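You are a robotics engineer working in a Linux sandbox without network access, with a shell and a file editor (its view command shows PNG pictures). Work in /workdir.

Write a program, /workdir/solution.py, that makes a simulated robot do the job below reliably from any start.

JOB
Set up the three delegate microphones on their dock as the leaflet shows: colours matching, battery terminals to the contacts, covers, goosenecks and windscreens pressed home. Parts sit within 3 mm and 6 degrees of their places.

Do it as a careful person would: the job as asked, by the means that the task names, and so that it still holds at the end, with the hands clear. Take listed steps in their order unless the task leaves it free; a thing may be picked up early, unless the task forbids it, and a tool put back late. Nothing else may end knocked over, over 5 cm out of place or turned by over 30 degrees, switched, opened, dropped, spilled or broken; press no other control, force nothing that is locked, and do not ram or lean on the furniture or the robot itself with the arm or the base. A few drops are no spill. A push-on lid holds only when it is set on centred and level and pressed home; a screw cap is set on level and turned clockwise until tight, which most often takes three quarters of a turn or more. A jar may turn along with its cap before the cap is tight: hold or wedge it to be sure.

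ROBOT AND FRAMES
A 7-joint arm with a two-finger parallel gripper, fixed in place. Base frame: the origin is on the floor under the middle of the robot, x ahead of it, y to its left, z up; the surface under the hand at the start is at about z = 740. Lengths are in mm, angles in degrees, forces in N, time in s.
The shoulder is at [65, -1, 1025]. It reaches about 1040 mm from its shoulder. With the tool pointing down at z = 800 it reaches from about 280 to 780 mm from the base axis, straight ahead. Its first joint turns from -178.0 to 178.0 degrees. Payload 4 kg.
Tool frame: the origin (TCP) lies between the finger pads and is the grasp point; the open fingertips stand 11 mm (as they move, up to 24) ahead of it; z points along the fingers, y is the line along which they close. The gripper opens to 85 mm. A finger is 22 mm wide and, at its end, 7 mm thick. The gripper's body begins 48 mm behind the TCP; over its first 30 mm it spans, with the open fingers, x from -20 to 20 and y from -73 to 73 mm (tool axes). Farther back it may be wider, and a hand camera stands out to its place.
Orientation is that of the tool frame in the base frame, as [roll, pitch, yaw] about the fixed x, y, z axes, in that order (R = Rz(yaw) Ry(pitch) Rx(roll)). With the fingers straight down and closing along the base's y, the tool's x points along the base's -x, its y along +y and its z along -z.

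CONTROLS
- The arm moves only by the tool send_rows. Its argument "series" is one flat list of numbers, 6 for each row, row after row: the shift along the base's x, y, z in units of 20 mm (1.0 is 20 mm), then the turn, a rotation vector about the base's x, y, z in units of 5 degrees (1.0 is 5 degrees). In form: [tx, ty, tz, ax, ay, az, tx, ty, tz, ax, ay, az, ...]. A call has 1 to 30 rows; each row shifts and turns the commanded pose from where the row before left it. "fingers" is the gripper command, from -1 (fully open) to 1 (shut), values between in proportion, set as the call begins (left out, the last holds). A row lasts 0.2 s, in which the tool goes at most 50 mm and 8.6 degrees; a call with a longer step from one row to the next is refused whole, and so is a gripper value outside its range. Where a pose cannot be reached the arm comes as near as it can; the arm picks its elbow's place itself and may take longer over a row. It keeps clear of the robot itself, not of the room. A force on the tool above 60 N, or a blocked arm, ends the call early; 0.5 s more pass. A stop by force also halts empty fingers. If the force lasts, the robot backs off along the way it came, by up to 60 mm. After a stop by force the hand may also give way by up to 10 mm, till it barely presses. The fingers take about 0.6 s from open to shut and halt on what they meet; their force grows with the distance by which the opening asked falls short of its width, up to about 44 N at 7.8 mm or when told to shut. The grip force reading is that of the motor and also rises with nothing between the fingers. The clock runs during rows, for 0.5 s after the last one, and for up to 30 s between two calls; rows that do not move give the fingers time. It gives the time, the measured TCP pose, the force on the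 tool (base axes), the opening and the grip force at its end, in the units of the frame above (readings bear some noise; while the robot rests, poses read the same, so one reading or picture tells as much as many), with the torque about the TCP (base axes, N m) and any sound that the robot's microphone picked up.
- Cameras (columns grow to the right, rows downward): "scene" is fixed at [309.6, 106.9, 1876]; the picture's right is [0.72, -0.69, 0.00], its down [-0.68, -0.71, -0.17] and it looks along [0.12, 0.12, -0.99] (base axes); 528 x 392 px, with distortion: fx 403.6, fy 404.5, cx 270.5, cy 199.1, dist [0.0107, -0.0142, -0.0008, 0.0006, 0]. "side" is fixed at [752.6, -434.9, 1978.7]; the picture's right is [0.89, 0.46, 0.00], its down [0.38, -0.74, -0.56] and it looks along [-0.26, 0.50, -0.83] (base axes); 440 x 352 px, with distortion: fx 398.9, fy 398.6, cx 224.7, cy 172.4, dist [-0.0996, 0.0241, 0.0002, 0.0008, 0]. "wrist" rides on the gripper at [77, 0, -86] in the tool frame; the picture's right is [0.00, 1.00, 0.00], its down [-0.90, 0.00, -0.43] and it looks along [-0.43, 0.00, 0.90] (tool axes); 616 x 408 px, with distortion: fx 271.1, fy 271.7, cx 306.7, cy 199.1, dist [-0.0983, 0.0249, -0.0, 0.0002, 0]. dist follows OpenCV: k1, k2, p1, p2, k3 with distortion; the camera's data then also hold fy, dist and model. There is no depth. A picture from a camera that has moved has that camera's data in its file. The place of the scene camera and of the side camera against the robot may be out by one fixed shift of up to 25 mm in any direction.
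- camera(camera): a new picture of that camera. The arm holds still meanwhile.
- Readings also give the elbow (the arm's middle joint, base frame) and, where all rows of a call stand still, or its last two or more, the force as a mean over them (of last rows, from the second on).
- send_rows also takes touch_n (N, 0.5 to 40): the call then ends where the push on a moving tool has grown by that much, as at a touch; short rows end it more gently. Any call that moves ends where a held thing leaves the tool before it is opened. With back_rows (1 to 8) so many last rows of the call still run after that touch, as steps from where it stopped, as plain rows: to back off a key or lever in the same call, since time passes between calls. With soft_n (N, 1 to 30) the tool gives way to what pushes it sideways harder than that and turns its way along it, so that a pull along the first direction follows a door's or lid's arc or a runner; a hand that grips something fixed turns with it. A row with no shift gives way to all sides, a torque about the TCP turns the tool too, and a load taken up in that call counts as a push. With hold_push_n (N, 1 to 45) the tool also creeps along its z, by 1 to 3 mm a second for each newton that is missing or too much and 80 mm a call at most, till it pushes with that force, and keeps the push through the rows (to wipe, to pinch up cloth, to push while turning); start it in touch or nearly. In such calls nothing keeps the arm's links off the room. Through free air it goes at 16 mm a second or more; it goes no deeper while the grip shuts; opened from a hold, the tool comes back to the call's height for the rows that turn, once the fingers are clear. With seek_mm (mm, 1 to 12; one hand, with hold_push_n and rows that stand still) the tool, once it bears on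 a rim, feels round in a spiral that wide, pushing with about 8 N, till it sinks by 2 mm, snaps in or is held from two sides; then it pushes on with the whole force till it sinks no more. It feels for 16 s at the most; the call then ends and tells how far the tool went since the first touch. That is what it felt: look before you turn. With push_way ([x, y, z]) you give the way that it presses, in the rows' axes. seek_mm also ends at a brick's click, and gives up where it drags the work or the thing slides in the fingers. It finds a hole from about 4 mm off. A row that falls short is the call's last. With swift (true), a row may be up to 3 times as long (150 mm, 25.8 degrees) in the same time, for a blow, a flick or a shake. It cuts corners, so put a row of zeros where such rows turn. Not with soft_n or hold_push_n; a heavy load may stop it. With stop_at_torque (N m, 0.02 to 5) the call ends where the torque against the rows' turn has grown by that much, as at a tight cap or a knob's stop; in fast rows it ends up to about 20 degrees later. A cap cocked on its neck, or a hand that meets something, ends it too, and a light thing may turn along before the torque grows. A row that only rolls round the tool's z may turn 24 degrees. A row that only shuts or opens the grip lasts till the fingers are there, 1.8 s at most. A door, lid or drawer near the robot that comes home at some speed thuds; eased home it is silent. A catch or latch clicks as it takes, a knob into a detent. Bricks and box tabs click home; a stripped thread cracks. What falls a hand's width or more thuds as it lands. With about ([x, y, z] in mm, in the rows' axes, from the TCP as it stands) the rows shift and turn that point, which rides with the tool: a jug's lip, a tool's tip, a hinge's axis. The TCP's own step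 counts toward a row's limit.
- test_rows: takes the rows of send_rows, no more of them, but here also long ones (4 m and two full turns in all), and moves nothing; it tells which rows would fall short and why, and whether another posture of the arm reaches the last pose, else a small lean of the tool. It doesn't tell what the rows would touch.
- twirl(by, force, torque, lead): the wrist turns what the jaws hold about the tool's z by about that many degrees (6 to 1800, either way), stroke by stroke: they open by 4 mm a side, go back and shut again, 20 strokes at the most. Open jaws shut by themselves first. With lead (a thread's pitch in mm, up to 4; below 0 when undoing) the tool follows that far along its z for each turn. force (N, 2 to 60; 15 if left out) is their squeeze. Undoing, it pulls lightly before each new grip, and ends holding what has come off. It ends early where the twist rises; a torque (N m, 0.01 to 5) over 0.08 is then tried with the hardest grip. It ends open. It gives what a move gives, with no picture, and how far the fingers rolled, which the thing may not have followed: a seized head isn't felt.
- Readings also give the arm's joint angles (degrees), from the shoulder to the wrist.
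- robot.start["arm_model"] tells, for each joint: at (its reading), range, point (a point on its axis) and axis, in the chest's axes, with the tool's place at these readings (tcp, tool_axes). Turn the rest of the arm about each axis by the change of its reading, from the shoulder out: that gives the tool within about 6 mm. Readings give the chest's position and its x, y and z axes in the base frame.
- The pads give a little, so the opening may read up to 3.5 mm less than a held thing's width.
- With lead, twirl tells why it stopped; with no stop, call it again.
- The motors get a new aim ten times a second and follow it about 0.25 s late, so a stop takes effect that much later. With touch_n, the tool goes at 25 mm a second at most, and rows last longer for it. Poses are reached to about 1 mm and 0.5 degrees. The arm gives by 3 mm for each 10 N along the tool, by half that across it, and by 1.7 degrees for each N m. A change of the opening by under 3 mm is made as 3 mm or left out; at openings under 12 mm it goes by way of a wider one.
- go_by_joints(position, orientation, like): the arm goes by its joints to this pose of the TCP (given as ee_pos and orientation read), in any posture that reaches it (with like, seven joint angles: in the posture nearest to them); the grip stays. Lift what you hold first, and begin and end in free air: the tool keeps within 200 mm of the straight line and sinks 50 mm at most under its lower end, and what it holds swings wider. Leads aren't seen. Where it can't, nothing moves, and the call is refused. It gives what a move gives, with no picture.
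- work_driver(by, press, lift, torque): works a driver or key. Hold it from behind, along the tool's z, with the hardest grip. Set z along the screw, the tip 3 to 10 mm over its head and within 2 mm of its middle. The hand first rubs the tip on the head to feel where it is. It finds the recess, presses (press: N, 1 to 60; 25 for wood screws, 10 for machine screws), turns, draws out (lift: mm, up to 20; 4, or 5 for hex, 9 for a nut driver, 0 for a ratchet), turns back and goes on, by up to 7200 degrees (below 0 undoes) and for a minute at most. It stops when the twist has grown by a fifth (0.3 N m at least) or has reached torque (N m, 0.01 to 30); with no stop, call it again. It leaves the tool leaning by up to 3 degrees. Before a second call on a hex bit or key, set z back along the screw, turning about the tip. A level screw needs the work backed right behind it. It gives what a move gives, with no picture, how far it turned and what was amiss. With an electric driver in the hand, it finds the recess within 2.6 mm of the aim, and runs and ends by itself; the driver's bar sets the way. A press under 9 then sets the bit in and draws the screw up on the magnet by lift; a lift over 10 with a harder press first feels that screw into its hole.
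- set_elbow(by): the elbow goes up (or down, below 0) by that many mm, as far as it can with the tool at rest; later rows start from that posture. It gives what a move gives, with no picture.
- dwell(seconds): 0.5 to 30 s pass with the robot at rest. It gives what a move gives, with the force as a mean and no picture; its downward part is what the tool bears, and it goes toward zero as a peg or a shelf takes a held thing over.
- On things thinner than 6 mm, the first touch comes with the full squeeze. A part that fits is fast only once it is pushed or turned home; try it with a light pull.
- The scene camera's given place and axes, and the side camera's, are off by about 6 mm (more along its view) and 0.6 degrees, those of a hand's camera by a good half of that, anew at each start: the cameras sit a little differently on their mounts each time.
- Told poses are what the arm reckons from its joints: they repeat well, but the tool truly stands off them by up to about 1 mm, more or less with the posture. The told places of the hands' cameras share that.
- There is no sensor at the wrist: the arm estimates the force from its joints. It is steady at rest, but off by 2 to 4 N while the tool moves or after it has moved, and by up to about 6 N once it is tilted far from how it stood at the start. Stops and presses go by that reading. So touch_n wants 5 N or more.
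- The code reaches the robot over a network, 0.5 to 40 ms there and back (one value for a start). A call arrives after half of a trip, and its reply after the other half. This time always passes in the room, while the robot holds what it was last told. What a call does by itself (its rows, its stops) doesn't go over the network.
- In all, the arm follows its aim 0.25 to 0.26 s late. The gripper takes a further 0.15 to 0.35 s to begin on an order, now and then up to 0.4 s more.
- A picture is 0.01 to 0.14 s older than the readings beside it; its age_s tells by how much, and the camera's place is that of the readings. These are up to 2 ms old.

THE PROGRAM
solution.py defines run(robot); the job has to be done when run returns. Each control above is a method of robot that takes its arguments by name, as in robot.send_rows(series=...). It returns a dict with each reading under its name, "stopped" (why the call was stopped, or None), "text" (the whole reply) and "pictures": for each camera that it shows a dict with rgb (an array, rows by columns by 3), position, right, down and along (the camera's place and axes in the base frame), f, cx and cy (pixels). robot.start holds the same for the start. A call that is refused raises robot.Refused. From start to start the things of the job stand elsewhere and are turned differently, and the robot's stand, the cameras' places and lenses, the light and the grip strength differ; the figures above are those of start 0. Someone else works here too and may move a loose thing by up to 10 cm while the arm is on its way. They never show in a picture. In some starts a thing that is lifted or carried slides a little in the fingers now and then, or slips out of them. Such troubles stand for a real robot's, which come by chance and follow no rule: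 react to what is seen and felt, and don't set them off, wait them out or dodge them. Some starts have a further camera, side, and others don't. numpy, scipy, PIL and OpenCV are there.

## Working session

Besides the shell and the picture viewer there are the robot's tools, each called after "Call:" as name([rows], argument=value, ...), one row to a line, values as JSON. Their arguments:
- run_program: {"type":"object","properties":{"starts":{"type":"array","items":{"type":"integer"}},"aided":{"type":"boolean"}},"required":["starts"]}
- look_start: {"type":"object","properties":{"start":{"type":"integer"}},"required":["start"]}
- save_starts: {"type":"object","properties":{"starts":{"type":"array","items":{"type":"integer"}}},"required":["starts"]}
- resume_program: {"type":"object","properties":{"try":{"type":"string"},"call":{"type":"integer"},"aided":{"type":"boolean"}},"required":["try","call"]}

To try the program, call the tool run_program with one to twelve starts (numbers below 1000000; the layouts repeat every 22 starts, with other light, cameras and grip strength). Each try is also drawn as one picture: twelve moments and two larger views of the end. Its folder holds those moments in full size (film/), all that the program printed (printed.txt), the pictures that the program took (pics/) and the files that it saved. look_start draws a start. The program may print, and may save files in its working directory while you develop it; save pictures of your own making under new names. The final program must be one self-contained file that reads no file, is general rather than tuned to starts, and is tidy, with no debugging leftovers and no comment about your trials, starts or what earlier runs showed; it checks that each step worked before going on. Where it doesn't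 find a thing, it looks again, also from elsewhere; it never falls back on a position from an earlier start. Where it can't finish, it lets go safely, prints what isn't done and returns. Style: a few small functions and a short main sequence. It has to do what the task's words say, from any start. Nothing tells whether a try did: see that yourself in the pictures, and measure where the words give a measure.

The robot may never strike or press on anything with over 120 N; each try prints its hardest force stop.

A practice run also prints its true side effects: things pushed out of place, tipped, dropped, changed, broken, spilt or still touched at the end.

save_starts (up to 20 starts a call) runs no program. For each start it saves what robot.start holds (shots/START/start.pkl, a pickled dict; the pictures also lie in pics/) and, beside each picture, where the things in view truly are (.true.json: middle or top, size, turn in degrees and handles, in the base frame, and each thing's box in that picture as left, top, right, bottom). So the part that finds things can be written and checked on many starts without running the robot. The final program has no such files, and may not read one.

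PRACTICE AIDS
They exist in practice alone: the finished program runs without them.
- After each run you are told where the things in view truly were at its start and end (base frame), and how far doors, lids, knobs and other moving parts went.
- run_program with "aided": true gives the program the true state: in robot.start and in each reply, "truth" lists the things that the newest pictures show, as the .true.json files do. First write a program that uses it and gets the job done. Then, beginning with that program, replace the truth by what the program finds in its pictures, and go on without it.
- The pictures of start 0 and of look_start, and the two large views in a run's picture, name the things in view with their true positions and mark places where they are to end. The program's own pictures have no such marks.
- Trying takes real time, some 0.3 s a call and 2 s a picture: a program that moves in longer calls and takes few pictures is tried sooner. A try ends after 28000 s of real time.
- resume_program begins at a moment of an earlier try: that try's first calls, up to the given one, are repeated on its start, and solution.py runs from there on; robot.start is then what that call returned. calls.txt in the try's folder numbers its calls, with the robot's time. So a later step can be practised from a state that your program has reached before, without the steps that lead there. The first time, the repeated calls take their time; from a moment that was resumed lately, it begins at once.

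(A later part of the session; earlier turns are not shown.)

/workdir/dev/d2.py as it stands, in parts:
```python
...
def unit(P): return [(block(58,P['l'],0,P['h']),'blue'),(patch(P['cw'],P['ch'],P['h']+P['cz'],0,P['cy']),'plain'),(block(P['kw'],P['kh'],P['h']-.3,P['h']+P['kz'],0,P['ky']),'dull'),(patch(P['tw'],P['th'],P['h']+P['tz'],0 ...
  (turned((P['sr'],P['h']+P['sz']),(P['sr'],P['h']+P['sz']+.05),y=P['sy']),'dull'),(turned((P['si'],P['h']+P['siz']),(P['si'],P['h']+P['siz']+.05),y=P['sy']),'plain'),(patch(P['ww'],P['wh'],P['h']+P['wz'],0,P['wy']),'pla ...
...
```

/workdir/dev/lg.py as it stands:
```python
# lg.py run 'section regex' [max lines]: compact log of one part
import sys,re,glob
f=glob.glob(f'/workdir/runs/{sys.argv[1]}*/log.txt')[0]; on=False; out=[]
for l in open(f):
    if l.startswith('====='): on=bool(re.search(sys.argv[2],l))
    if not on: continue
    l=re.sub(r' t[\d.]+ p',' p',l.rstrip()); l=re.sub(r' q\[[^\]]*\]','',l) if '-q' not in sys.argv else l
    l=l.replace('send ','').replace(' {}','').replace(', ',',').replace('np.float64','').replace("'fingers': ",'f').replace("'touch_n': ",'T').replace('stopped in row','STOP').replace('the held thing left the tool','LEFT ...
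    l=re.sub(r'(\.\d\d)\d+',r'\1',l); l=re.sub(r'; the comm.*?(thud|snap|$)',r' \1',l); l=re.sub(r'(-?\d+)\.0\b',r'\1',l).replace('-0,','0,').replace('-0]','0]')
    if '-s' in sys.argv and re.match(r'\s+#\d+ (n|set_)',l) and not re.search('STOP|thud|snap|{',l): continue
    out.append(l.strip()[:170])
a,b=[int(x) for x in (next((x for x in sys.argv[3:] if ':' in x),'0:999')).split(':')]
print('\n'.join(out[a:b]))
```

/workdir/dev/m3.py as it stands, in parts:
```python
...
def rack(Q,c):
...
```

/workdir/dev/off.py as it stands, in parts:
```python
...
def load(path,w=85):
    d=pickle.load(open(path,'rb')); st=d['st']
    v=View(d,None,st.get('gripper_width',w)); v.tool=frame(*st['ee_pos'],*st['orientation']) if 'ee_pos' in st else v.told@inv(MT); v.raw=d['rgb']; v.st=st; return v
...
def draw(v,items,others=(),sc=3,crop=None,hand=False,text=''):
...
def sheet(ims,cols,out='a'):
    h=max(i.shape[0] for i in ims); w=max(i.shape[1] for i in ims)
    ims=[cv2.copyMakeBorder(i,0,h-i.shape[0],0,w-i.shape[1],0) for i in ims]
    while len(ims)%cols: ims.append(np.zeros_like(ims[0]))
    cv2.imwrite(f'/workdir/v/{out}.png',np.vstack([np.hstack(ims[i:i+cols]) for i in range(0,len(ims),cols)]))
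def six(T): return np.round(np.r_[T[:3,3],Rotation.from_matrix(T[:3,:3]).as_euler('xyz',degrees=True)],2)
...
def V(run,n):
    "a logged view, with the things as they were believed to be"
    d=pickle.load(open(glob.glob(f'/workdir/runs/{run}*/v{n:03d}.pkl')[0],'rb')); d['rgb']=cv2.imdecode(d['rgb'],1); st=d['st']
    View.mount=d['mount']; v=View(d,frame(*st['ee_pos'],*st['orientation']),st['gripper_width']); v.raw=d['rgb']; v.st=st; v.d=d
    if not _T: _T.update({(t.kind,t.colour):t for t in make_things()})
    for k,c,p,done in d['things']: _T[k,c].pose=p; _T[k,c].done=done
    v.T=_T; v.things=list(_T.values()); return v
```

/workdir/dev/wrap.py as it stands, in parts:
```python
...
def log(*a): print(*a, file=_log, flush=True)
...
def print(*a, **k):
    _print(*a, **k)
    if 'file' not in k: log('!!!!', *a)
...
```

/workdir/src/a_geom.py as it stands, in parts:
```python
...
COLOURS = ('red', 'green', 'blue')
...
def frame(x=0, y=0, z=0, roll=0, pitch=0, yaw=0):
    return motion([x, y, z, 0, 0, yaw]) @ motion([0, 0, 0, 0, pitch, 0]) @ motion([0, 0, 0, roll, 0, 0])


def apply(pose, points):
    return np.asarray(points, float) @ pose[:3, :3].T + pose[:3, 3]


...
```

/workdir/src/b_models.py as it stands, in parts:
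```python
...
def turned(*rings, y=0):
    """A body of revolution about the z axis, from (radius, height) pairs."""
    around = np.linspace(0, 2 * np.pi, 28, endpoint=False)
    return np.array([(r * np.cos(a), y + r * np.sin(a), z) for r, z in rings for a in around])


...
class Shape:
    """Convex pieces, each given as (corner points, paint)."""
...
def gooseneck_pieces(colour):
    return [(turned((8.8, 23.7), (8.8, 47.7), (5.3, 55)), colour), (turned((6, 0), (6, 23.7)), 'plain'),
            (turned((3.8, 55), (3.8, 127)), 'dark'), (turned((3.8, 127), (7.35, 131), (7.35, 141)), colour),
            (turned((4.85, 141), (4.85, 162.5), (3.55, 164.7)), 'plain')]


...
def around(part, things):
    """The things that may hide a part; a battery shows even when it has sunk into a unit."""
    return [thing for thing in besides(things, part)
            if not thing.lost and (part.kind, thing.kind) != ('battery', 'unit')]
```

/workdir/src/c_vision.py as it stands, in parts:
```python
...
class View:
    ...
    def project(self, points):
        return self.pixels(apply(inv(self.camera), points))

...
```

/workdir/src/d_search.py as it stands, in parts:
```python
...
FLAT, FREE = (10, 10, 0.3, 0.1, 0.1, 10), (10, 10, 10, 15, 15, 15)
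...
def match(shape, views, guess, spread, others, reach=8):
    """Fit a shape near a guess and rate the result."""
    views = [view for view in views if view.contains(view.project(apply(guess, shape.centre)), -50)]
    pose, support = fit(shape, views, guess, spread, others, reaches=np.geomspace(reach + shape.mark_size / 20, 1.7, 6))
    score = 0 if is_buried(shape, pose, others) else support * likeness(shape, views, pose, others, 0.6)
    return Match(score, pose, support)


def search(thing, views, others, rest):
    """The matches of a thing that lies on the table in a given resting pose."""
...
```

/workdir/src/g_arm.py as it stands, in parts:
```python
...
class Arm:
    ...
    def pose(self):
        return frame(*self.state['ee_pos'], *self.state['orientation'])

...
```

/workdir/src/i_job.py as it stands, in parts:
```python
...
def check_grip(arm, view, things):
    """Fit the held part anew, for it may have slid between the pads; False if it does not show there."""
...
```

View /workdir/v/a.png

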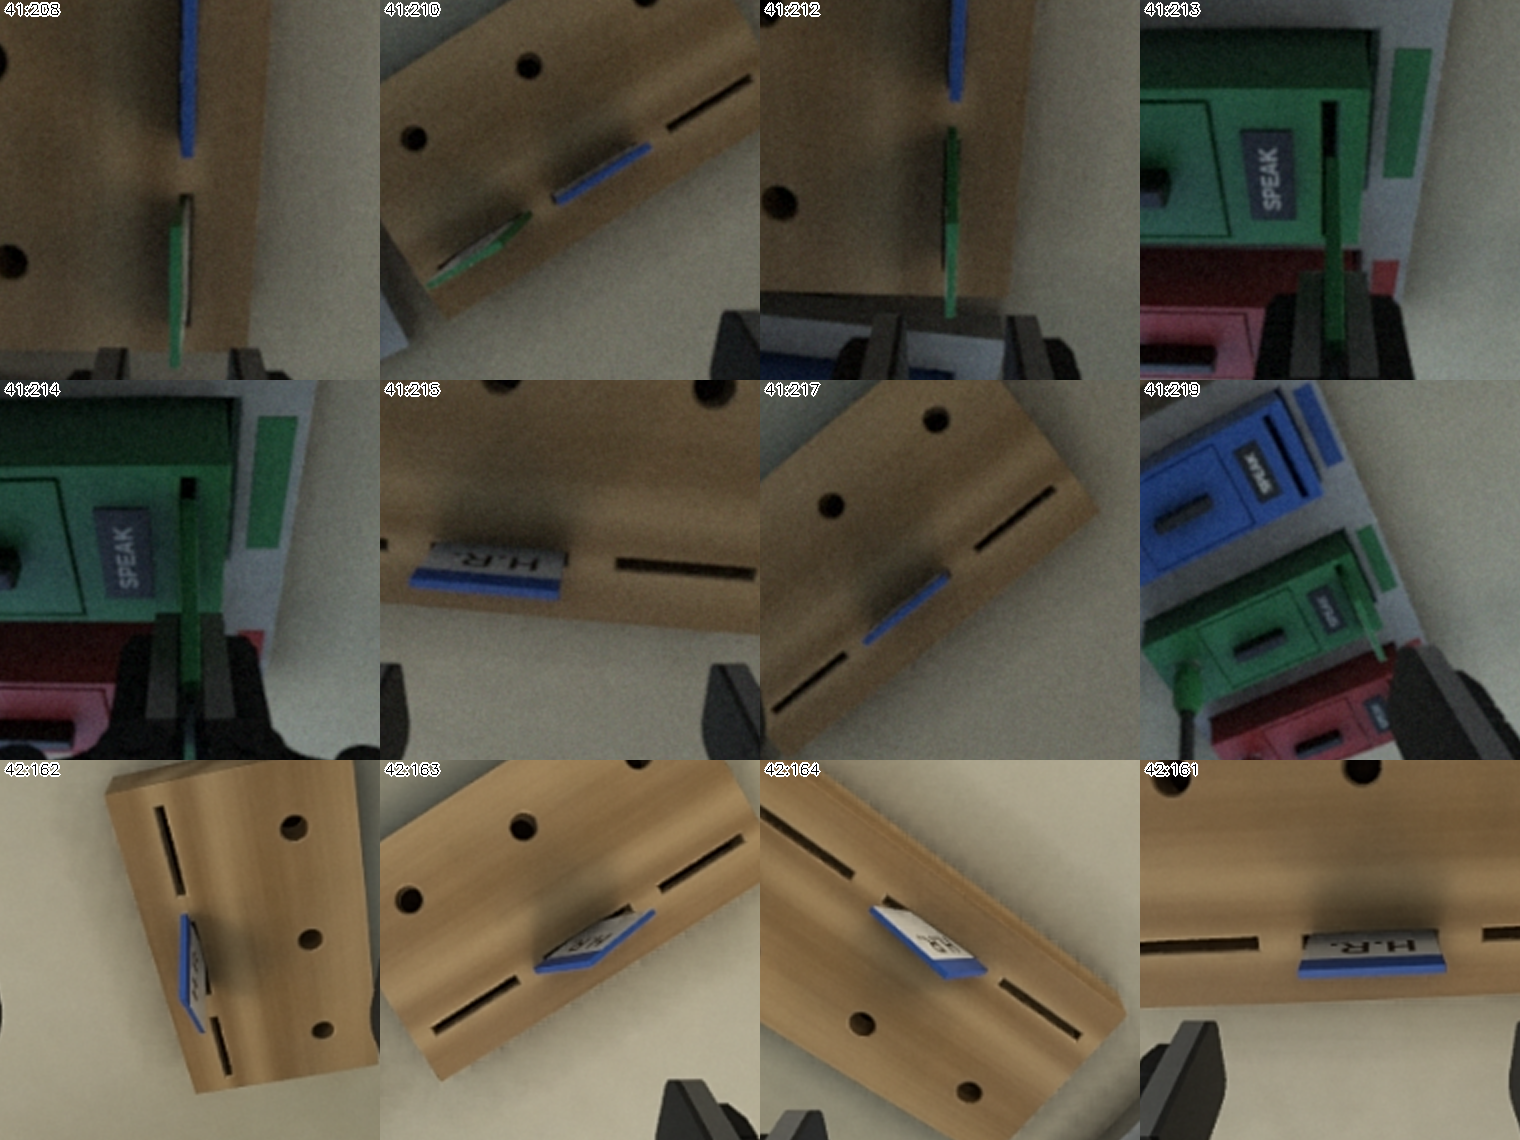

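```bash
cd /workdir; python - <<'E'
import glob,re,collections,numpy as np
D=collections.defaultdict(list)
for f in sorted(glob.glob('runs/01[345]_*/log.txt')):
    prev=''; first=False
    for l in open(f):
        if l.startswith('====='): first=True
        m=re.match(r'\s+RECOG (\w+) \((\w+)\) (\w+) ([\d.]+)',l)
        if m and first: D[m[1]].append((float(m[4]),f[5:16],m[2])); first=False
for k,v in D.items():
    v.sort(); print(k,len(v),np.percentile([x[0] for x in v],[5,25,50]).round(2),v[:5])
E
cat > dev/p1.py <<'E'
exec(open('dev/off.py').read())
for ns in ([209,210,211],[216,217,218],[215]):
    vs=[V('015_start41',n) for n in ns]; v=vs[-1]; T=v.T; p=T['plate','blue']; rack=T['rack',None]
    g=frame(601,90,756,yaw=-44); m=match(p.shape,vs,g,FREE,around(p,v.things)); print(ns,m.score,m.support,six(m.pose),six(rack.pose),six(p.pose))
    if len(ns)>1: ims=[draw(w,[(p,m.pose),(rack,rack.pose)],[rack],4,500) for w in vs]+[draw(w,[(p,m.pose)],[rack],4,500) for w in vs]
sheet(ims,3)
E
OMP_NUM_THREADS=1 python dev/p1.py
```

```text
unit 48 [0.75 0.82 0.86] [(0.0, '014_start38', 'blue'), (0.13, '015_start45', 'blue'), (0.75, '014_start25', 'green'), (0.76, '015_start41', 'green'), (0.77, '015_start46', 'green')]
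battery 45 [0.8  0.83 0.88] [(0.76, '015_start45', 'green'), (0.77, '015_start41', 'green'), (0.8, '014_start25', 'red'), (0.8, '015_start46', 'red'), (0.81, '015_start43', 'red')]
cover 45 [0.77 0.82 0.84] [(0.74, '014_start25', 'red'), (0.75, '014_start38', 'blue'), (0.77, '014_start37', 'blue'), (0.77, '015_start45', 'green'), (0.78, '014_start38', 'red')]
gooseneck 45 [0.64 0.74 0.79] [(0.59, '015_start45', 'green'), (0.64, '015_start41', 'red'), (0.64, '015_start43', 'green'), (0.65, '014_start38', 'green'), (0.7, '015_start42', 'green')]
windscreen 43 [0.33 0.46 0.52] [(0.11, '015_start41', 'red'), (0.29, '015_start44', 'blue'), (0.32, '014_start32', 'red'), (0.39, '015_start44', 'green'), (0.39, '015_start46', 'blue')]
plate 45 [0.65 0.76 0.83] [(0.29, '015_start41', 'blue'), (0.55, '015_start42', 'red'), (0.65, '014_start36', 'red'), (0.65, '015_start46', 'blue'), (0.66, '015_start41', 'green')]
[209, 210, 211] 1.104973900209671 0.7932960893854749 [600.61  88.47 756.64  -1.69   0.57 -44.58] [642.23 103.33 739.55  -0.06   0.   -40.47] [621.3   75.77 757.14   0.06  -0.02 -40.64]
[216, 217, 218] 1.0071127074078048 0.7332155477031802 [601.75  88.17 756.73  -0.4   -0.75 -44.64] [642.23 103.33 739.55  -0.06   0.   -40.47] [616.12  71.2  755.64  -4.53   5.24 -41.13]
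[215] 1.1030694408605053 0.9144385026737968 [601.19  90.19 755.33   1.52   1.15 -45.09] [642.23 103.33 739.55  -0.06   0.   -40.47] [616.12  71.2  755.64  -4.53   5.24 -41.13]
```

```bash
cd /workdir; cat dev/tr.py; python dev/tr.py 015_start41 rack 642 103 120; python dev/tr.py 015_start40 dock 500 300 900;  python - <<'E'
import pickle
d=pickle.load(open(f'/workdir/runs/015_start41/v209.pkl','rb'))
print(set(t['name'] for t in d['truth']))
E
```

```text
# tr.py run name x y : changes of the true pose of the thing of that name near (x,y)
import pickle,glob,sys,numpy as np
last=None; at=np.array(sys.argv[3:5],float)
for f in sorted(glob.glob(f'runs/{sys.argv[1]}/v*.pkl')):
    d=pickle.load(open(f,'rb')); c=[t for t in d['truth'] if sys.argv[2] in t['name'] and np.linalg.norm(t['centre'][:2]-at)<(float(sys.argv[5]) if len(sys.argv)>5 else 30)]
    now=[(t['centre'],t['tilt']) for t in c]
    if c and now!=last: print(f[-7:-4],d['held'],now); last=now
001 None [([561.0, 65.0, 751.0], 0)]
016 None [([519.0, 10.0, 751.0], 0)]
349 None [([516.0, 10.0, 751.0], 0)]
{'foam windscreen', 'gooseneck', 'name plate', 'delegate unit', 'charging dock', 'battery cover', 'block battery'}
```

```bash
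cd /workdir; python - <<'E'
import pickle,glob,numpy as np
last={}
for f in sorted(glob.glob('runs/015_start41/v*.pkl'))[14:216]:
    d=pickle.load(open(f,'rb'))
    now=sorted((tuple(t['centre']),t['yaw'],t['tilt']) for t in d['truth'] if t['name']=='name plate' and t['centre'][1]<200)
    if len(now)>=2 and now!=last: print(f[-7:-4],d['held'],now); last=now
last=None
for f in sorted(glob.glob('runs/015_start40/v*.pkl'))[:20]:
    d=pickle.load(open(f,'rb'))
    now=[(t['centre'],t['yaw']) for t in d['truth'] if 'dock' in t['name']]
    print(f[-7:-4],d['held'],d['st']['t'],now)
E
grep -n -B3 -A12 "gooseneck (green): it does not go in" runs/015_start41/log.txt | cut -c1-200 | head -40
```

```text
015 None [((569.0, 121.0, 778.0), -40.0, 0), ((621.0, 77.0, 778.0), -40.0, 0), ((673.0, 33.0, 778.0), -40.0, 0)]
192 None [((452.0, 67.0, 741.0), -127.0, 90), ((570.0, 122.0, 778.0), -40.0, 4), ((621.0, 77.0, 778.0), -40.0, 0)]
199 None [((468.0, 80.0, 741.0), -131.0, 90), ((570.0, 122.0, 778.0), -40.0, 4), ((621.0, 77.0, 778.0), -40.0, 0)]
203 ('plate', 'red') [((570.0, 122.0, 778.0), -40.0, 4), ((621.0, 77.0, 778.0), -40.0, 0), ((674.0, 32.0, 813.0), 139.0, 0)]
204 ('plate', 'red') [((570.0, 122.0, 778.0), -40.0, 4), ((621.0, 77.0, 778.0), -40.0, 0), ((672.0, 32.0, 799.0), 139.0, 0)]
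205 None [((570.0, 122.0, 778.0), -41.0, 4), ((621.0, 77.0, 778.0), -41.0, 0), ((673.0, 31.0, 778.0), 139.0, 0)]
206 ('plate', 'red') [((570.0, 122.0, 778.0), -40.0, 4), ((621.0, 77.0, 778.0), -41.0, 0)]
209 None [((554.0, 137.0, 786.0), -44.0, 69), ((601.0, 90.0, 778.0), -45.0, 0)]
001 None 6.8 [([561.0, 65.0, 751.0], 0.0)]
002 None 10.3 [([561.0, 65.0, 751.0], 0.0)]
003 None 13.8 [([561.0, 65.0, 751.0], 0.0)]
004 None 17.2 [([561.0, 65.0, 751.0], 0.0)]
005 None 20.6 [([561.0, 65.0, 751.0], 0.0)]
006 None 25.4 [([561.0, 65.0, 751.0], 0.0)]
007 None 44.2 [([561.0, 65.0, 751.0], 0.0)]
008 None 48.6 [([561.0, 65.0, 751.0], 0.0)]
009 None 54.8 [([561.0, 65.0, 751.0], 0.0)]
010 None 91.7 [([561.0, 65.0, 751.0], 0.0)]
011 None 112.6 [([561.0, 65.0, 751.0], 0.0)]
012 None 117.0 [([561.0, 65.0, 751.0], 0.0)]
013 None 121.4 [([561.0, 65.0, 751.0], 0.0)]
014 None 156.9 [([561.0, 65.0, 751.0], 0.0)]
015 ('unit', 'red') 168.6 [([561.0, 65.0, 751.0], 0.0)]
016 None 190.7 [([519.0, 10.0, 751.0], 1.0)]
017 None 195.1 [([519.0, 10.0, 751.0], 1.0)]
018 None 199.6 [([519.0, 10.0, 751.0], 1.0)]
019 None 230.2 [([519.0, 10.0, 751.0], 1.0)]
020 ('unit', 'red') 241.9 [([519.0, 10.0, 751.0], 1.0)]
860-  #577 send n15 d[0.0, 0.0, -22.0] {'touch_n': 8} t1461.6 p[504.5, 369.6, 957.6][179.2, -0.2, 69.8] F[-0.9, -1.4, 1.4] w9.7/38.0 q[36, 41, -9, 64, 7, 75, 26] stopped in row 7: the force on the too
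861-  FELT gooseneck (green) True off seat [-0.4, 1.2, 15.9]
862-  #578 send n1 d[0.0, 0.0, 5.1] {} t1462.3 p[504.1, 369.3, 963.1][179.2, -0.1, 69.8] F[0.1, -1.4, 2.5] w9.7/37.9 q[36, 40, -9, 64, 7, 76, 26]  
863:!!!! gooseneck (green): it does not go in
864-  #579 send n2 d[0.0, 0.0, 20.0] {} t1463.2 p[503.9, 369.2, 983.2][179.2, -0.1, 69.8] F[1.0, -0.9, 1.4] w9.7/37.9 q[36, 40, -9, 61, 7, 79, 26]  
865-  PUTDOWN gooseneck (green) [713.0, 79.7, 754.0, 0.1, -0.2, 176.0]
866-  #580 send n16 d[209.3, -289.2, -41.0] {} t1467.0 p[713.2, 79.9, 941.0][179.7, -0.4, -3.6] F[1.1, 0.8, 3.0] w9.7/38.4 q[9, 54, 6, 39, -5, 86, -9]  
867-  #581 send n17 d[0.0, 0.0, -24.0] {'touch_n': 8} t1469.5 p[714.4, 80.3, 937.5][179.8, -0.4, -3.6] F[-0.3, -0.1, 2.6] w9.7/37.7 q[9, 55, 6, 39, -5, 86, -9] stopped in row 10: the force on the tool
868-  FELT gooseneck (green) True off seat [207.7, -286.8, -4.2]
869-  #582 send n1 d[0.0, 0.0, 0.0] {'fingers': 0.5129411764705882} t1470.6 p[713.4, 80.3, 937.6][179.8, -0.4, -3.6] F[0.5, -0.7, 2.1] w20.5/0.0 q[9, 54, 6, 40, -5, 86, -9]  
870-  #583 send n5 d[-0.2, 0.1, 65.0] {} t1472.2 p[713.5, 79.4, 1002.2][179.7, -0.3, -3.7] F[0.8, -1.0, 0.4] w20.5/0.1 q[8, 55, 6, 26, -5, 98, -9]  
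871-  #584 send n1 d[0.0, 0.0, 0.0] {'fingers': -1.0} t1473.7 p[713.5, 79.4, 1002.3][179.8, -0.3, -3.7] F[-0.6, -0.3, 0.8] w85.1/0.1 q[8, 55, 6, 26, -5, 98, -9]  
872-RELOCATE gooseneck (green) [713.0, 79.7, 754.0, 0.1, -0.2, 176.0]
873-  #585 send n18 d[-17.2, -72.9, 0.3] {} t1477.8 p[695.5, 7.1, 1002.6][-179.9, -0.2, -103.4] F[-0.5, -2.5, 1.7] w85.1/0.1 q[7, 50, 21, 38, -16, 94, -98]  
874-  #586 LOOK v119
875-  #587 send n19 d[8.9, 71.6, 11.7] {} t1482.2 p[704.1, 79.0, 1014.5][-180.0, -19.8, 7.1] F[1.1, -1.5, -0.5] w85.1/0.1 q[6, 34, -2, 68, 1, 58, 0]  
```

```bash
cd /workdir; sed -n '/^===== plate (green)/,/^===== plate (blue)/p' runs/015_start41/log.txt | sed -n '9,26p' | cut -c1-260; python dev/lg.py 015_start41 'gooseneck .green' | awk '/DROP/{d=1} d' | grep -E 'RELOCATED|GRIP|HOST|FELT|BROUGHT|PLAN|LOOK|!!!!' | head -36
```

```text
  #1079 send n1 d[0.8, 0.2, 1.4] {} t2554.4 p[571.4, 122.4, 865.3][-179.8, -0.1, -41.4] F[1.1, 1.8, 0.9] w22.8/0.0 q[23, 40, 17, 86, -13, 57, -44]  
  #1080 send n13 d[-0.0, -0.1, -64.9] {'touch_n': 10} t2557.5 p[571.4, 122.2, 800.3][179.8, 0.3, -41.3] F[-1.1, -0.4, 0.5] w22.8/0.2 q[22, 45, 15, 88, -14, 49, -43]  
  #1081 send n1 d[0.0, 0.0, 0.0] {'fingers': 1.0} t2558.6 p[571.5, 122.5, 800.4][179.5, 0.0, -41.4] F[0.3, 0.2, 1.8] w2.8/33.1 q[23, 45, 16, 88, -14, 49, -44]  
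  #1082 send n2 d[0.0, 0.0, 25.0] {} t2559.5 p[571.6, 122.8, 825.8][179.5, -0.1, -41.3] F[0.3, -0.3, 2.1] w2.8/33.2 q[23, 43, 16, 87, -13, 52, -44]  
DROP plate (green) carry
  #1083 send n10 d[-112.7, 141.6, 27.5] {} t2562.1 p[458.6, 263.8, 852.8][-180.0, -0.1, -47.5] F[-0.5, -1.3, 1.8] w2.8/32.0 q[45, 36, 18, 97, -14, 50, -69]  
  #1084 send n3 d[-38.4, 30.3, 0.7] {'fingers': 0.6517647058823529} t2563.2 p[420.5, 294.8, 854.5][-179.9, -0.1, -49.4] F[0.1, 0.4, 1.3] w14.7/0.1 q[52, 34, 19, 99, -14, 49, -76]  
  #1085 send n2 d[0.0, 0.0, 0.0] {} t2564.1 p[420.6, 294.5, 854.4][-179.9, 0.0, -49.4] F[0.0, 0.3, 1.3] w14.7/0.1 q[52, 34, 19, 99, -14, 49, -76]  
  #1086 send n1 d[0.0, 0.0, 0.0] {'fingers': 1.0} t2565.2 p[420.6, 294.5, 854.3][-179.9, 0.0, -49.4] F[0.0, 0.3, 1.5] w3.2/33.1 q[52, 34, 19, 99, -14, 49, -76]  
!!!! plate (green): forced drop
  #1087 send n2 d[0.0, 0.0, 20.0] {} t2566.1 p[420.2, 294.1, 874.2][-179.9, 0.0, -49.4] F[1.4, 0.5, 1.5] w3.2/32.8 q[52, 32, 19, 98, -13, 52, -77]  
  PUTDOWN plate (green) [571.4, 122.3, 756.3, 0.0, -0.0, -41.1]
  #1088 send n14 d[151.2, -171.9, -51.9] {} t2569.5 p[574.1, 120.9, 828.0][-179.6, 0.1, -41.5] F[0.9, -2.6, 12.6] w3.2/33.3 q[22, 43, 15, 87, -14, 52, -44]  
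  #1089 send n5 d[-2.7, 1.3, -5.7] {} t2571.0 p[574.7, 119.7, 827.2][-179.3, -0.1, -41.2] F[4.0, -7.4, 18.8] w3.2/32.7 q[22, 43, 15, 88, -14, 51, -43]  
  #1090 send n5 d[-3.3, 2.5, -4.9] {} t2572.6 p[567.7, 125.3, 814.2][179.3, 0.8, -41.2] F[2.6, -2.5, 6.5] w3.2/32.9 q[22, 44, 15, 88, -14, 51, -44]  
!!!! plate (green): a place is out of reach
  #1091 send n2 d[0.0, 0.0, 20.0] {} t2573.5 p[565.5, 126.2, 831.5][179.1, 0.9, -41.0] F[0.7, -0.8, 1.4] w3.2/32.7 q[23, 42, 16, 87, -13, 54, -44]  
  PUTDOWN plate (green) [571.4, 122.3, 756.3, 0.0, -0.0, -41.1]
!!!! gooseneck (green): forced drop
#521 LOOK v108
#523 LOOK v109
#525 LOOK v110
RELOCATED True [713.2,79.6,754,0.1,0.1,77.3]
PLAN gooseneck (green) cost 0.1 unit (green) axis 1 (0,0,153) open 29.7 tool [713.6,79.7,921,180,0,-2.7] -> [506.3,366,942.5,179.9,-0.1,70.4]
#528 LOOK v111
#534 LOOK v112
GRIP gooseneck (green) True score 0.67 sup 0.67 moved [-0.1,0.8,0.3,0.4,0.1,0]
HOST moved [-0.3,1.3,-0.1,0,-0.1,-0.2]
#536 LOOK v113
GRIP gooseneck (green) True score 0.65 sup 0.65 moved [0.6,2,0.1,0.7,-0.2,0]
HOST moved [0.1,0.2,0.1,-0.1,0,-0.1]
BROUGHT miss [0.27,-0.45,0.09,0.03,-0.09,0.4]
FELT gooseneck (green) True off seat [0.2,0.9,15]
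#545 LOOK v114
GRIP gooseneck (green) True score 0.67 sup 0.67 moved [-0.1,0.1,0.2,0.1,0,0]
HOST moved [0.1,0,0,0,0,0.1]
BROUGHT miss [-0.1,-0.11,-0.21,-0.11,-0.12,-0.04]
FELT gooseneck (green) True off seat [0.8,2.1,15.1]
#552 LOOK v115
GRIP gooseneck (green) True score 0.68 sup 0.68 moved [-0.6,-1.8,0.2,-0.6,0.2,0]
HOST moved [-0.2,-0.2,0,0,0,0]
BROUGHT miss [-0.02,-0.02,0.07,0.64,-0.08,-0.05]
FELT gooseneck (green) True off seat [-0.1,-0.8,16.3]
#558 LOOK v116
GRIP gooseneck (green) True score 0.63 sup 0.63 moved [0.4,1.2,-0.5,0.2,-0.1,0]
HOST moved [0.1,0.3,0,0,0,0]
BROUGHT miss [0.12,0,-0.01,-0.13,-0.07,-0.09]
FELT gooseneck (green) True off seat [0.5,1.6,16]
#564 LOOK v117
GRIP gooseneck (green) True score 0.70 sup 0.70 moved [0.2,-1.1,0,-0.4,0,0]
HOST moved [-0.1,-0.5,-0.1,0,-0.1,0]
BROUGHT miss [0.07,0.12,0.24,0.21,-0.16,-0.13]
FELT gooseneck (green) True off seat [1.3,-0.2,16]
#571 LOOK v118
```

```bash
cd /workdir; cat > dev/g2.py <<'E'
exec(open('dev/off.py').read())
ims=[]
for a in sys.argv[1:]:
    run,n,c=a.split(':'); v=V(run,int(n)); g=v.T['gooseneck',c]; u=v.T['unit',c]; p=v.project(apply(g.pose,[0,0,45]))
    for ov in (0,1):
        sc=4; im=draw(v,[(g,g.pose),(u,u.pose)] if ov else [],[g,u],sc); im=np.clip(im*1.7,0,255).astype('u1'); q=np.clip(p*sc,[190,260],np.array(im.shape[1::-1])-[190,260]).astype(int)
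        ims.append(im[q[1]-260:q[1]+260,q[0]-190:q[0]+190].copy())
sheet(ims,4)
E
OMP_NUM_THREADS=1 python dev/g2.py 015_start41:112:green 015_start41:113:green 015_start41:115:green 015_start41:117:green; grep -h "FELT gooseneck" runs/01[345]_*/log.txt | awk '{print $NF}' | tr -d ']' | awk '{if($1>12)a++; else b++} END{print a,b}'; grep -c "FELT gooseneck.*, 1[3-9]\.[0-9]\]" runs/01[345]_*/log.txt | grep -v ':0'
```

```text
21 74
runs/013_start27/log.txt:3
runs/013_start32/log.txt:1
runs/013_start34/log.txt:1
runs/015_start41/log.txt:7
runs/015_start42/log.txt:2
runs/015_start46/log.txt:7
```

View /workdir/v/a.png

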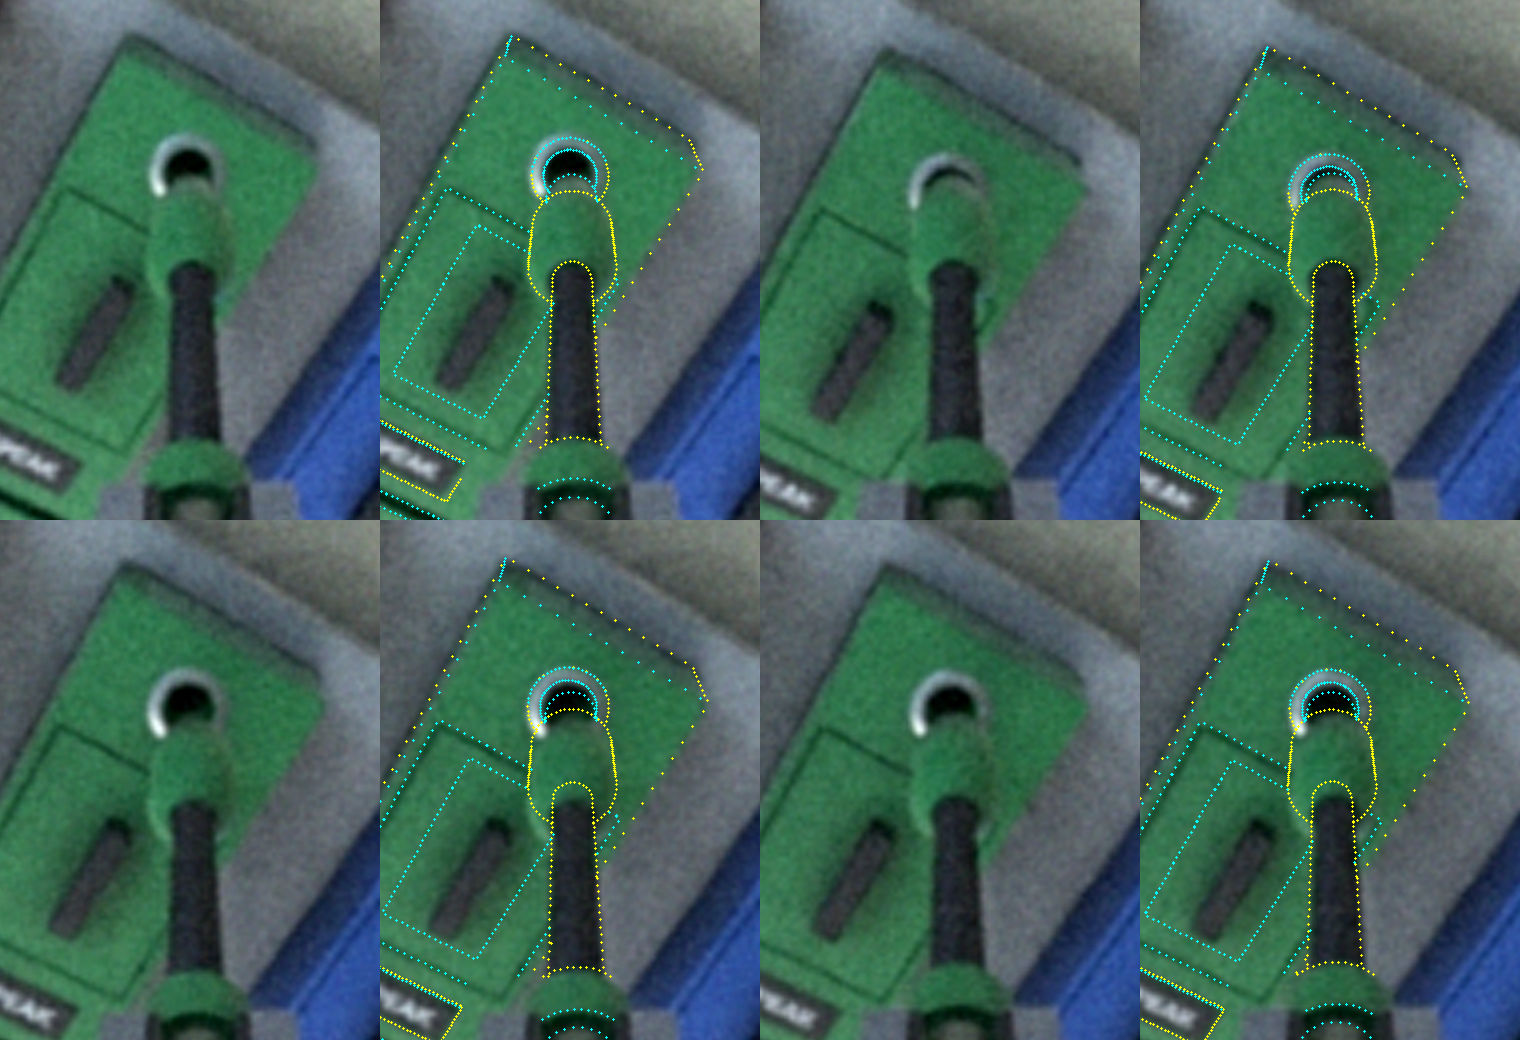

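```bash
cd /workdir; for f in runs/01[345]_*/log.txt; do awk -v r=${f:5:11} '/^PLAN gooseneck/{if(s~/G/)print r,s; s=$3" "$11 $12 $13} /GRIP gooseneck/{s=s" G"$6"["$10 $11 $12"]"} /FELT gooseneck/{s=s" F"$NF} END{if(s~/G/)print r,s}' $f; done | sed 's/_start/:/; s/(0,0,153)//; s/,\]/]/g; s/\[\[/[/g' | cut -c1-190
```

```text
014:25 (red) 0,153)open G0.74[1.7,0.6,-0.4] G0.73[0.1,0.0,-0.0] F0.0]
014:25 (green) 0,153)open G0.74[0.9,0.7,-0.3] G0.72[-0.0,0.3,-0.0] F1.1]
014:25 (blue) 0,153)open G0.63[-0.1,-0.2,-0.4] G0.61[0.1,-0.2,-0.3] F1.0]
014:29 (red) 0,153)open G0.59[1.0,1.2,-0.1] G0.65[1.0,0.1,0.0] F0.6]
014:29 (green) 0,153)open G0.61[0.1,-0.7,-6.0] G0.63[0.5,0.4,0.1] F-2.5]
014:29 (blue) 0,153)open G0.76[0.4,-0.3,-0.1] G0.69[0.7,0.4,0.2] F0.6]
014:32 (red) 0,153)open G0.89[0.0,-0.8,0.6] G0.83[0.5,-1.9,-0.1] F0.8]
014:32 (green) 0,153)open G0.93[0.6,-0.9,0.1] G0.89[0.6,-0.1,-0.0] F0.8]
014:32 (blue) 0,153)open G0.94[0.5,-0.3,0.2] G0.86[0.6,1.1,-0.0] F0.8]
014:35 (red) 0,153)open G0.70[1.9,1.1,-0.0] G0.73[-0.5,-0.5,-0.0] F1.5]
014:35 (green) 0,153)open G0.70[0.1,-0.2,-5.9] G0.90[-0.8,-0.3,0.1] F-3.3]
014:35 (blue) 0,153)open G0.57[1.8,-0.1,0.0] G0.61[-0.4,0.1,0.0] F0.8]
014:36 (red) 0,153)open G0.76[-0.3,-0.3,-5.1] G0.70[1.7,1.0,0.3] F-3.6]
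014:36 (green) 0,153)open G0.75[-0.5,-0.8,0.4] G0.75[1.5,1.1,0.3] F1.4]
014:36 (blue) 0,153)open G0.73[0.9,-0.4,-0.2] G0.66[-0.4,-0.2,0.2] F0.8]
014:37 (red) 0,153)open G0.69[1.1,2.3,-0.1] G0.69[-0.3,-0.6,0.2] F1.2]
014:37 (green) 0,153)open G0.67[0.9,1.8,-3.0] G0.60[-1.0,-0.9,-0.1] F-3.1]
014:37 (blue) 0,153)open G0.69[0.5,0.2,-0.1] G0.65[0.2,0.4,0.1] F-0.3]
014:38 (red) 0,153)open G0.63[0.7,0.0,-0.6] G0.53[0.2,0.2,-0.0] F0.7]
014:38 (green) 0,153)open G0.60[1.2,0.8,0.1] G0.59[0.7,0.2,-0.0] F-0.1]
014:38 (blue) 0,153)open G0.70[-0.5,0.1,-0.1] G0.64[0.3,-0.5,-0.0] F0.6]
014:39 (red) 0,153)open G0.86[-0.4,0.4,-0.2] G0.73[0.1,-0.1,-0.1] F3.1]
014:39 (green) 0,153)open G0.91[1.7,0.2,-0.2] G0.90[-0.1,0.4,-0.3] F2.2]
014:39 (blue) 0,153)open G0.93[0.7,0.2,-0.3] G0.84[-0.3,0.3,-0.1] F2.5]
015:41 (red) 0,153)open G0.68[-0.2,2.0,0.4] G0.68[-0.2,0.2,0.2] F1.7]
015:41 (green) 0,153)open G0.67[-0.1,0.8,0.3] G0.65[0.6,2.0,0.1] F15.0] G0.67[-0.1,0.1,0.2] F15.1] G0.68[-0.6,-1.8,0.2] F16.3] G0.63[0.4,1.2,-0.5] F16.0] G0.70[0.2,-1.1,0.0] F16.0] G0.69[-0.
015:41 (green) 0,110)open G0.85[-0.1,-2.7,0.3] G0.89[-0.1,-0.2,0.3] F14.8] G0.88[-0.3,-0.9,-0.3] F-0.4]
015:41 (blue) 0,153)open G0.76[0.8,1.5,0.3] G0.74[-0.6,0.1,0.2] F0.3]
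015:42 (red) 0,153)open G0.81[1.6,2.4,0.0] G0.81[0.1,0.2,0.3] F15.3] G0.75[-0.8,-0.6,0.3] F15.5] G0.82[-1.7,-2.2,0.0] F0.8]
015:42 (blue) 0,110)open G0.72[-0.3,-1.2,0.8] G0.84[-0.3,-0.7,0.1] F1.3]
015:43 (red) 0,153)open G0.64[1.6,0.8,0.0] G0.67[1.4,1.2,-0.0] F1.0]
015:43 (green) 0,153)open G0.78[1.6,1.0,0.0]
015:44 (red) 0,153)open G0.87[-0.6,2.9,0.2] G0.92[0.7,0.0,0.2] F0.1]
015:44 (blue) 0,153)open G0.76[0.5,0.7,-0.1] G0.68[0.3,1.3,0.4] F0.1]
015:45 (red) 0,153)open G0.75[0.9,1.1,0.2] G0.71[0.4,0.3,0.1] F1.8]
015:45 (green) 0,72)open G0.79[1.2,0.6,0.5] G0.82[0.2,0.0,0.2] F2.3]
015:45 (blue) 0,153)open G0.76[-0.1,0.7,0.7] G0.77[0.3,0.1,0.2] F1.5]
015:46 (red) 0,153)open G1.01[2.2,-1.6,-0.1] G1.03[0.5,0.0,0.5] F15.7] G1.01[0.1,-0.5,0.2] F15.9] G1.07[0.2,0.0,-0.0] F16.0] G1.04[0.1,0.2,0.2] F16.4] G1.03[-0.1,0.3,0.1] F16.2] G1.02[-0.8,0
015:46 (red) 0,153)open G0.72[-0.8,1.7,-0.2] G0.83[0.4,0.0,0.2] F16.3] G0.88[-0.1,0.3,-0.0] F1.9]
015:46 (blue) 0,153)open G0.77[0.9,-0.4,0.2] G0.71[0.8,0.7,0.2] F0.8]
015:47 (red) 0,153)open G0.75[3.2,1.3,0.2] G0.85[-0.1,-0.2,0.4] F0.8]
015:47 (green) 0,110)open G0.68[-1.4,-1.0,0.4] G0.86[-0.6,-0.5,1.5] F1.2]
015:47 (blue) 0,153)open G0.64[-0.6,-0.2,0.2] G0.71[1.4,0.4,0.4] F0.4]
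```

```bash
cd /workdir; python dev/lg.py 015_start46 'gooseneck .red' | awk '/DROP/{d=1} d' | grep -E 'RELOCATED|GRIP|HOST|FELT|BROUGHT|PLAN|LOOK|!!!!' | sed -n '4,22p'
```

```text
#459 LOOK v90
RELOCATED True [578.2,-151.6,748.5,179.6,90,-108.1]
PLAN gooseneck (red) cost 6.9 unit (red) axis 1 (0,0,153) open 29.7 tool [624.5,-5.8,764.7,-180,0,-107.6] -> [551.3,158.3,927.4,-57.5,89.8,-108.1]
#462 LOOK v91
#469 LOOK v92
GRIP gooseneck (red) True score 1.01 sup 1.01 moved [2.2,-1.6,-0.1,-0.2,-0.5,0]
HOST moved [0,0,0,0,0,0]
#471 LOOK v93
GRIP gooseneck (red) True score 1.03 sup 1.03 moved [0.5,0,0.5,0,-0.1,0]
HOST moved [0,0,0,0,0,0]
BROUGHT miss [0.09,0.03,0.31,0.18,0.14,-0.31]
FELT gooseneck (red) True off seat [0,-0.8,15.7]
#477 LOOK v94
GRIP gooseneck (red) True score 1.01 sup 1.01 moved [0.1,-0.5,0.2,-0.1,0,0]
HOST moved [0,0,0,0,0,0]
BROUGHT miss [-0.36,0.56,-0.46,-0.1,-0.21,0.2]
FELT gooseneck (red) True off seat [0.5,-0.7,15.9]
#486 LOOK v95
GRIP gooseneck (red) True score 1.07 sup 1.07 moved [0.2,0,0,0.1,0,0]
```

```bash
cd /workdir; cat > dev/g3.py <<'E'
exec(open('dev/off.py').read())
import os,re
holds=[]
for r in sorted(glob.glob('runs/01[45]_*')):
    cur=None; last=None
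    for l in open(r+'/log.txt'):
        if l.startswith('PLAN'):
            cur=None
            m=re.match(r'PLAN gooseneck \((\w+)\).*unit.*153\).*tool \[[^,]*,[^,]*, (9[\d.]+)',l)
            if m: cur=(r[5:],m[1],[]); holds.append(cur)
        m=re.search(r'LOOK v(\d+)',l)
        if m: last=int(m[1])
        if cur and l.startswith('  GRIP'): cur[2].append(last)
holds=[h for h in holds if len(h[2])>1]
def variants(c):
    P=gooseneck_pieces(c)
    return {'now':Shape(P),'noplug':Shape(P[:1]+P[2:]),'noplug+neck':Shape(P[:1]+P[2:]+[(turned((3.8,55),(3.8,58)),'dark')]*3),'neckonly':Shape(P[2:]+[(turned((3.8,55),(3.8,58)),'dark')]*3)}
VAR={c:variants(c) for c in COLOURS}; R={}
class A:
    def hold(s,p,ih): s.held=p; p.pose=s.pose@ih; s.ih=ih
for run,c,ns in holds:
    out=[]
    for name,shape in VAR[c].items():
        tips=[]; ih=None
        for n in ns[:4]:
            v=V(run,n); p=v.T['gooseneck',c]; p.gripped=shape; a=A(); a.pose=v.tool
            if ih is None: ih=ih0=inv(v.tool)@p.pose
            p.origin=np.eye(4); a.hold(p,ih); check_grip(a,v,v.things); ih=a.ih; tips.append((ih-ih0)[:3,3])
        tips=np.array(tips); R.setdefault(name,[]).append(np.r_[tips[1],np.ptp(tips,axis=0)]); out.append(' '.join('%4.1f'%t for t in tips[:,0]).ljust(20))
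    print(run[-2:],c[0],*out)
for k,v in R.items(): v=np.array(v); print(k,'mean',v.mean(0),'sd',v.std(0))
E
OMP_NUM_THREADS=1 OPENBLAS_NUM_THREADS=1 python dev/g3.py
```

```text
25 r  2.1  2.0             2.3  1.9             2.1  2.1             2.1  2.2           
25 g  0.9  0.8             1.1  0.8             2.4  2.5             2.7  2.7           
25 b  1.4  1.9             1.5  1.8             1.3  1.5             1.3  1.4           
29 r  1.7  2.3             1.8  2.2             1.9  2.2             1.8  2.0           
29 g  1.1  1.7             1.1  1.7             3.5  3.7             3.6  3.8           
29 b  0.6  2.0             0.4  1.6             1.8  1.9             1.8  1.8           
32 r  0.6  3.0             1.0  2.5             1.6  1.8             1.7  1.7           
32 g  1.2  2.3             1.4  2.3             1.7  2.3             1.9  2.3           
32 b  0.8  1.7             0.9  1.6             1.1  1.6             1.1  1.6           
35 r  2.2  1.4             2.2  1.4             2.4  2.5             2.3  2.4           
35 g -0.1 -0.8            -0.1 -0.8            -0.1 -0.8            -4.1 -3.7           
35 b  1.6  1.4            -1.3 -1.4             2.0  2.2             2.2  2.3           
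36 r  0.9  1.3             1.1  1.3             1.8  1.8             1.9  2.1           
36 g -0.7  1.0            -0.8  0.9             1.2  1.1             1.3  1.3           
36 b  0.9  3.1             1.0  2.0             1.7  1.7             1.8  1.7           
37 r  2.6  1.8             2.6  1.8             2.6  1.9             2.4  1.7           
37 g  1.9  0.6             1.8  0.6             2.7  3.0             2.8  3.4           
37 b  1.1  1.2             0.4  0.9             2.4  2.3             2.6  2.8           
38 r  1.5  2.6             1.6  1.6             1.6  1.5             1.6  1.5           
38 g  1.3  2.1             2.1  2.1             2.2  2.1             2.1  2.1           
38 b  0.4  0.8             0.5  0.5             0.5  0.3             0.6  0.4           
39 r -0.1  0.0            -0.0 -0.1            -0.1 -0.3            -0.1 -0.3           
39 g  1.7  2.0             1.8  1.9             1.8  1.9             1.8  1.8           
39 b  0.8  0.7             0.9  0.8             0.9  0.7             0.9  0.7           
41 r  2.0  2.2             2.3  2.3             2.3  2.2             2.3  2.2           
41 g  0.7  2.8  2.9  1.0   0.8  3.3  2.9  0.7   0.8  1.4  0.1 -1.7   0.8  1.5  0.2 -0.5 
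41 b  1.7  1.6             1.8  1.6             1.7  1.5             1.6  1.5           
42 r  2.8  3.1  2.3 -0.4   2.9  3.1  1.5 -0.4   2.9  3.0  1.4 -0.6   2.7  2.9  1.3 -0.7 
43 r  1.7  3.4             1.7  3.4             1.8  2.7             1.9  2.6           
44 r  2.6  2.8             2.6  2.8             2.6  2.8             2.5  2.7           
44 b  0.9  2.1             1.7  2.0             1.8  1.9             1.8  2.0           
45 r  1.4  1.9             1.5  1.8             1.5  1.4             1.4  1.3           
45 b  0.6  1.0             0.8  1.6             0.9  0.8             0.8  0.7           
46 b  0.8  1.7             1.8  1.8             1.4  1.7             1.7  1.7           
47 r  3.4  3.3             3.4  3.3             3.1  2.9             2.9  2.6           
47 b -0.6  0.8             0.5  1.4             0.5  0.8             0.6  0.8           
now mean [ 1.77 -0.05  0.07  0.86  0.28  0.23] sd [0.93 0.42 0.65 0.8  0.2  0.21]
noplug mean [ 1.62 -0.04  0.04  0.68  0.29  0.22] sd [1.02 0.43 0.64 0.75 0.21 0.21]
noplug+neck mean [ 1.8  -0.22  0.05  0.41  0.33  0.21] sd [0.9  0.53 0.62 0.76 0.23 0.22]
neckonly mean [ 1.73 -0.01  0.19  0.33  0.31  0.2 ] sd [1.22 0.46 0.94 0.64 0.21 0.22]
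```

```bash
cd /workdir; grep -n -B6 -A14 "arm near the robot" runs/015_start41/log.txt | grep -v CAND | cut -c1-215 | head -24; grep -c "arm was blocked" runs/01*/log.txt | grep -v ':0'
```

```text
1679-  #1166 LOOK v231
1680-  #1167 send n19 d[-36.1, 18.8, 5.4] {} t2892.1 p[184.9, 225.5, 941.4][179.8, -20.1, 60.7] F[2.5, 0.3, 0.7] w85.1/0.0 q[84, -13, 18, 143, 12, 30, -14]  
1681-  #1168 LOOK v232
1682-  #1169 send n19 d[-33.4, 20.2, -5.9] {} t2896.5 p[151.9, 246.1, 935.1][180.0, -0.2, 170.9] F[1.5, 0.8, 0.4] w85.1/0.0 q[102, 2, 35, 128, -2, 50, 105]  
1683-  #1170 LOOK v233
1685:  #1171 send n30 d[-160.8, 200.8, 188.2] {} t2932.1 p[94.4, 361.4, 1037.9][172.5, 1.7, 88.6] F[-0.4, 0.5, -0.3] w85.1/0.0 q[92, 10, 2, 98, 7, 74, -4] stopped in row 19: the arm was blocked (arm near the robot's
1686-!!!! plate (blue): the hand met something on its way
1687-  #1172 send n1 d[0.0, 0.0, 0.0] {'fingers': -1.0} t2932.8 p[94.6, 361.3, 1037.9][172.6, 1.7, 88.6] F[-0.6, 0.4, -0.3] w85.1/0.1 q[92, 10, 2, 98, 7, 74, -4]  
1688:  #1173 send n5 d[-3.2, 0.8, 64.8] {} t2933.8 p[92.8, 361.4, 1049.3][172.6, 1.7, 88.6] F[2.3, -0.8, 1.0] w85.1/0.0 q[92, 9, 2, 96, 7, 77, -4] stopped in row 3: the arm was blocked (arm near the robot's body); t
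1689-  #1174 send n1 d[0.0, 0.0, 0.0] {'fingers': -1.0} t2934.5 p[92.8, 361.4, 1049.1][172.6, 1.7, 88.6] F[2.2, -0.9, 1.0] w85.1/0.1 q[92, 9, 2, 96, 7, 77, -4]  
1690-RELOCATE plate (blue) [616.1, 71.2, 755.6, -4.5, 5.2, -41.1]
1691-  #1175 send n30 d[495.4, -280.7, -107.2] {} t2941.2 p[589.1, 80.4, 943.1][179.3, -0.4, -90.0] F[1.5, 0.7, 1.5] w85.1/0.2 q[33, 41, 45, 77, -28, 75, -77]  
1692-  #1176 send n4 d[21.2, -51.0, -7.7] {} t2942.5 p[609.6, 29.6, 934.6][179.9, -0.1, -102.9] F[1.1, 0.0, 0.6] w85.1/0.1 q[27, 43, 47, 74, -31, 75, -83]  
1693-  #1177 set_ n0 d[0.0, 0.0, 0.0] {'by': 200} t2944.1 p[609.6, 29.2, 935.4][179.9, -0.1, -102.9] F[0.6, -0.4, 1.7] w85.1/0.0 q[16, 39, 23, 74, -15, 70, -95]  
1694-  #1178 LOOK v234
1695-  #1179 send n20 d[-6.9, 39.9, 3.4] {} t2948.7 p[602.8, 69.9, 938.7][179.8, -20.0, 7.3] F[1.2, -0.1, -1.7] w85.1/0.0 q[4, 26, -4, 98, 4, 36, -3]  
1696-  #1180 LOOK v235
1697-  #1181 send n20 d[-3.5, 39.1, -4.5] {} t2953.3 p[599.0, 108.8, 933.0][-179.7, 0.2, 117.2] F[0.9, 0.3, 2.4] w85.1/0.1 q[-5, 42, -31, 73, 22, 72, 90]  
1698-  #1182 LOOK v236
1700-  #1183 send n12 d[-16.1, -197.4, 19.8] {} t2980.4 p[582.8, -88.8, 953.7][179.9, -0.1, 96.3] F[1.4, 1.2, 0.2] w85.1/0.0 q[-25, 37, -27, 76, 17, 71, 93]  
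1701-  #1184 LOOK v237
1702-  #1185 send n20 d[-11.1, -38.3, 3.7] {} t2985.0 p[571.9, -126.9, 957.0][-179.9, -20.0, -14.3] F[2.1, -0.9, 1.1] w85.1/0.0 q[-14, 22, 0, 101, 0, 38, 0]  
runs/015_start41/log.txt:2
```

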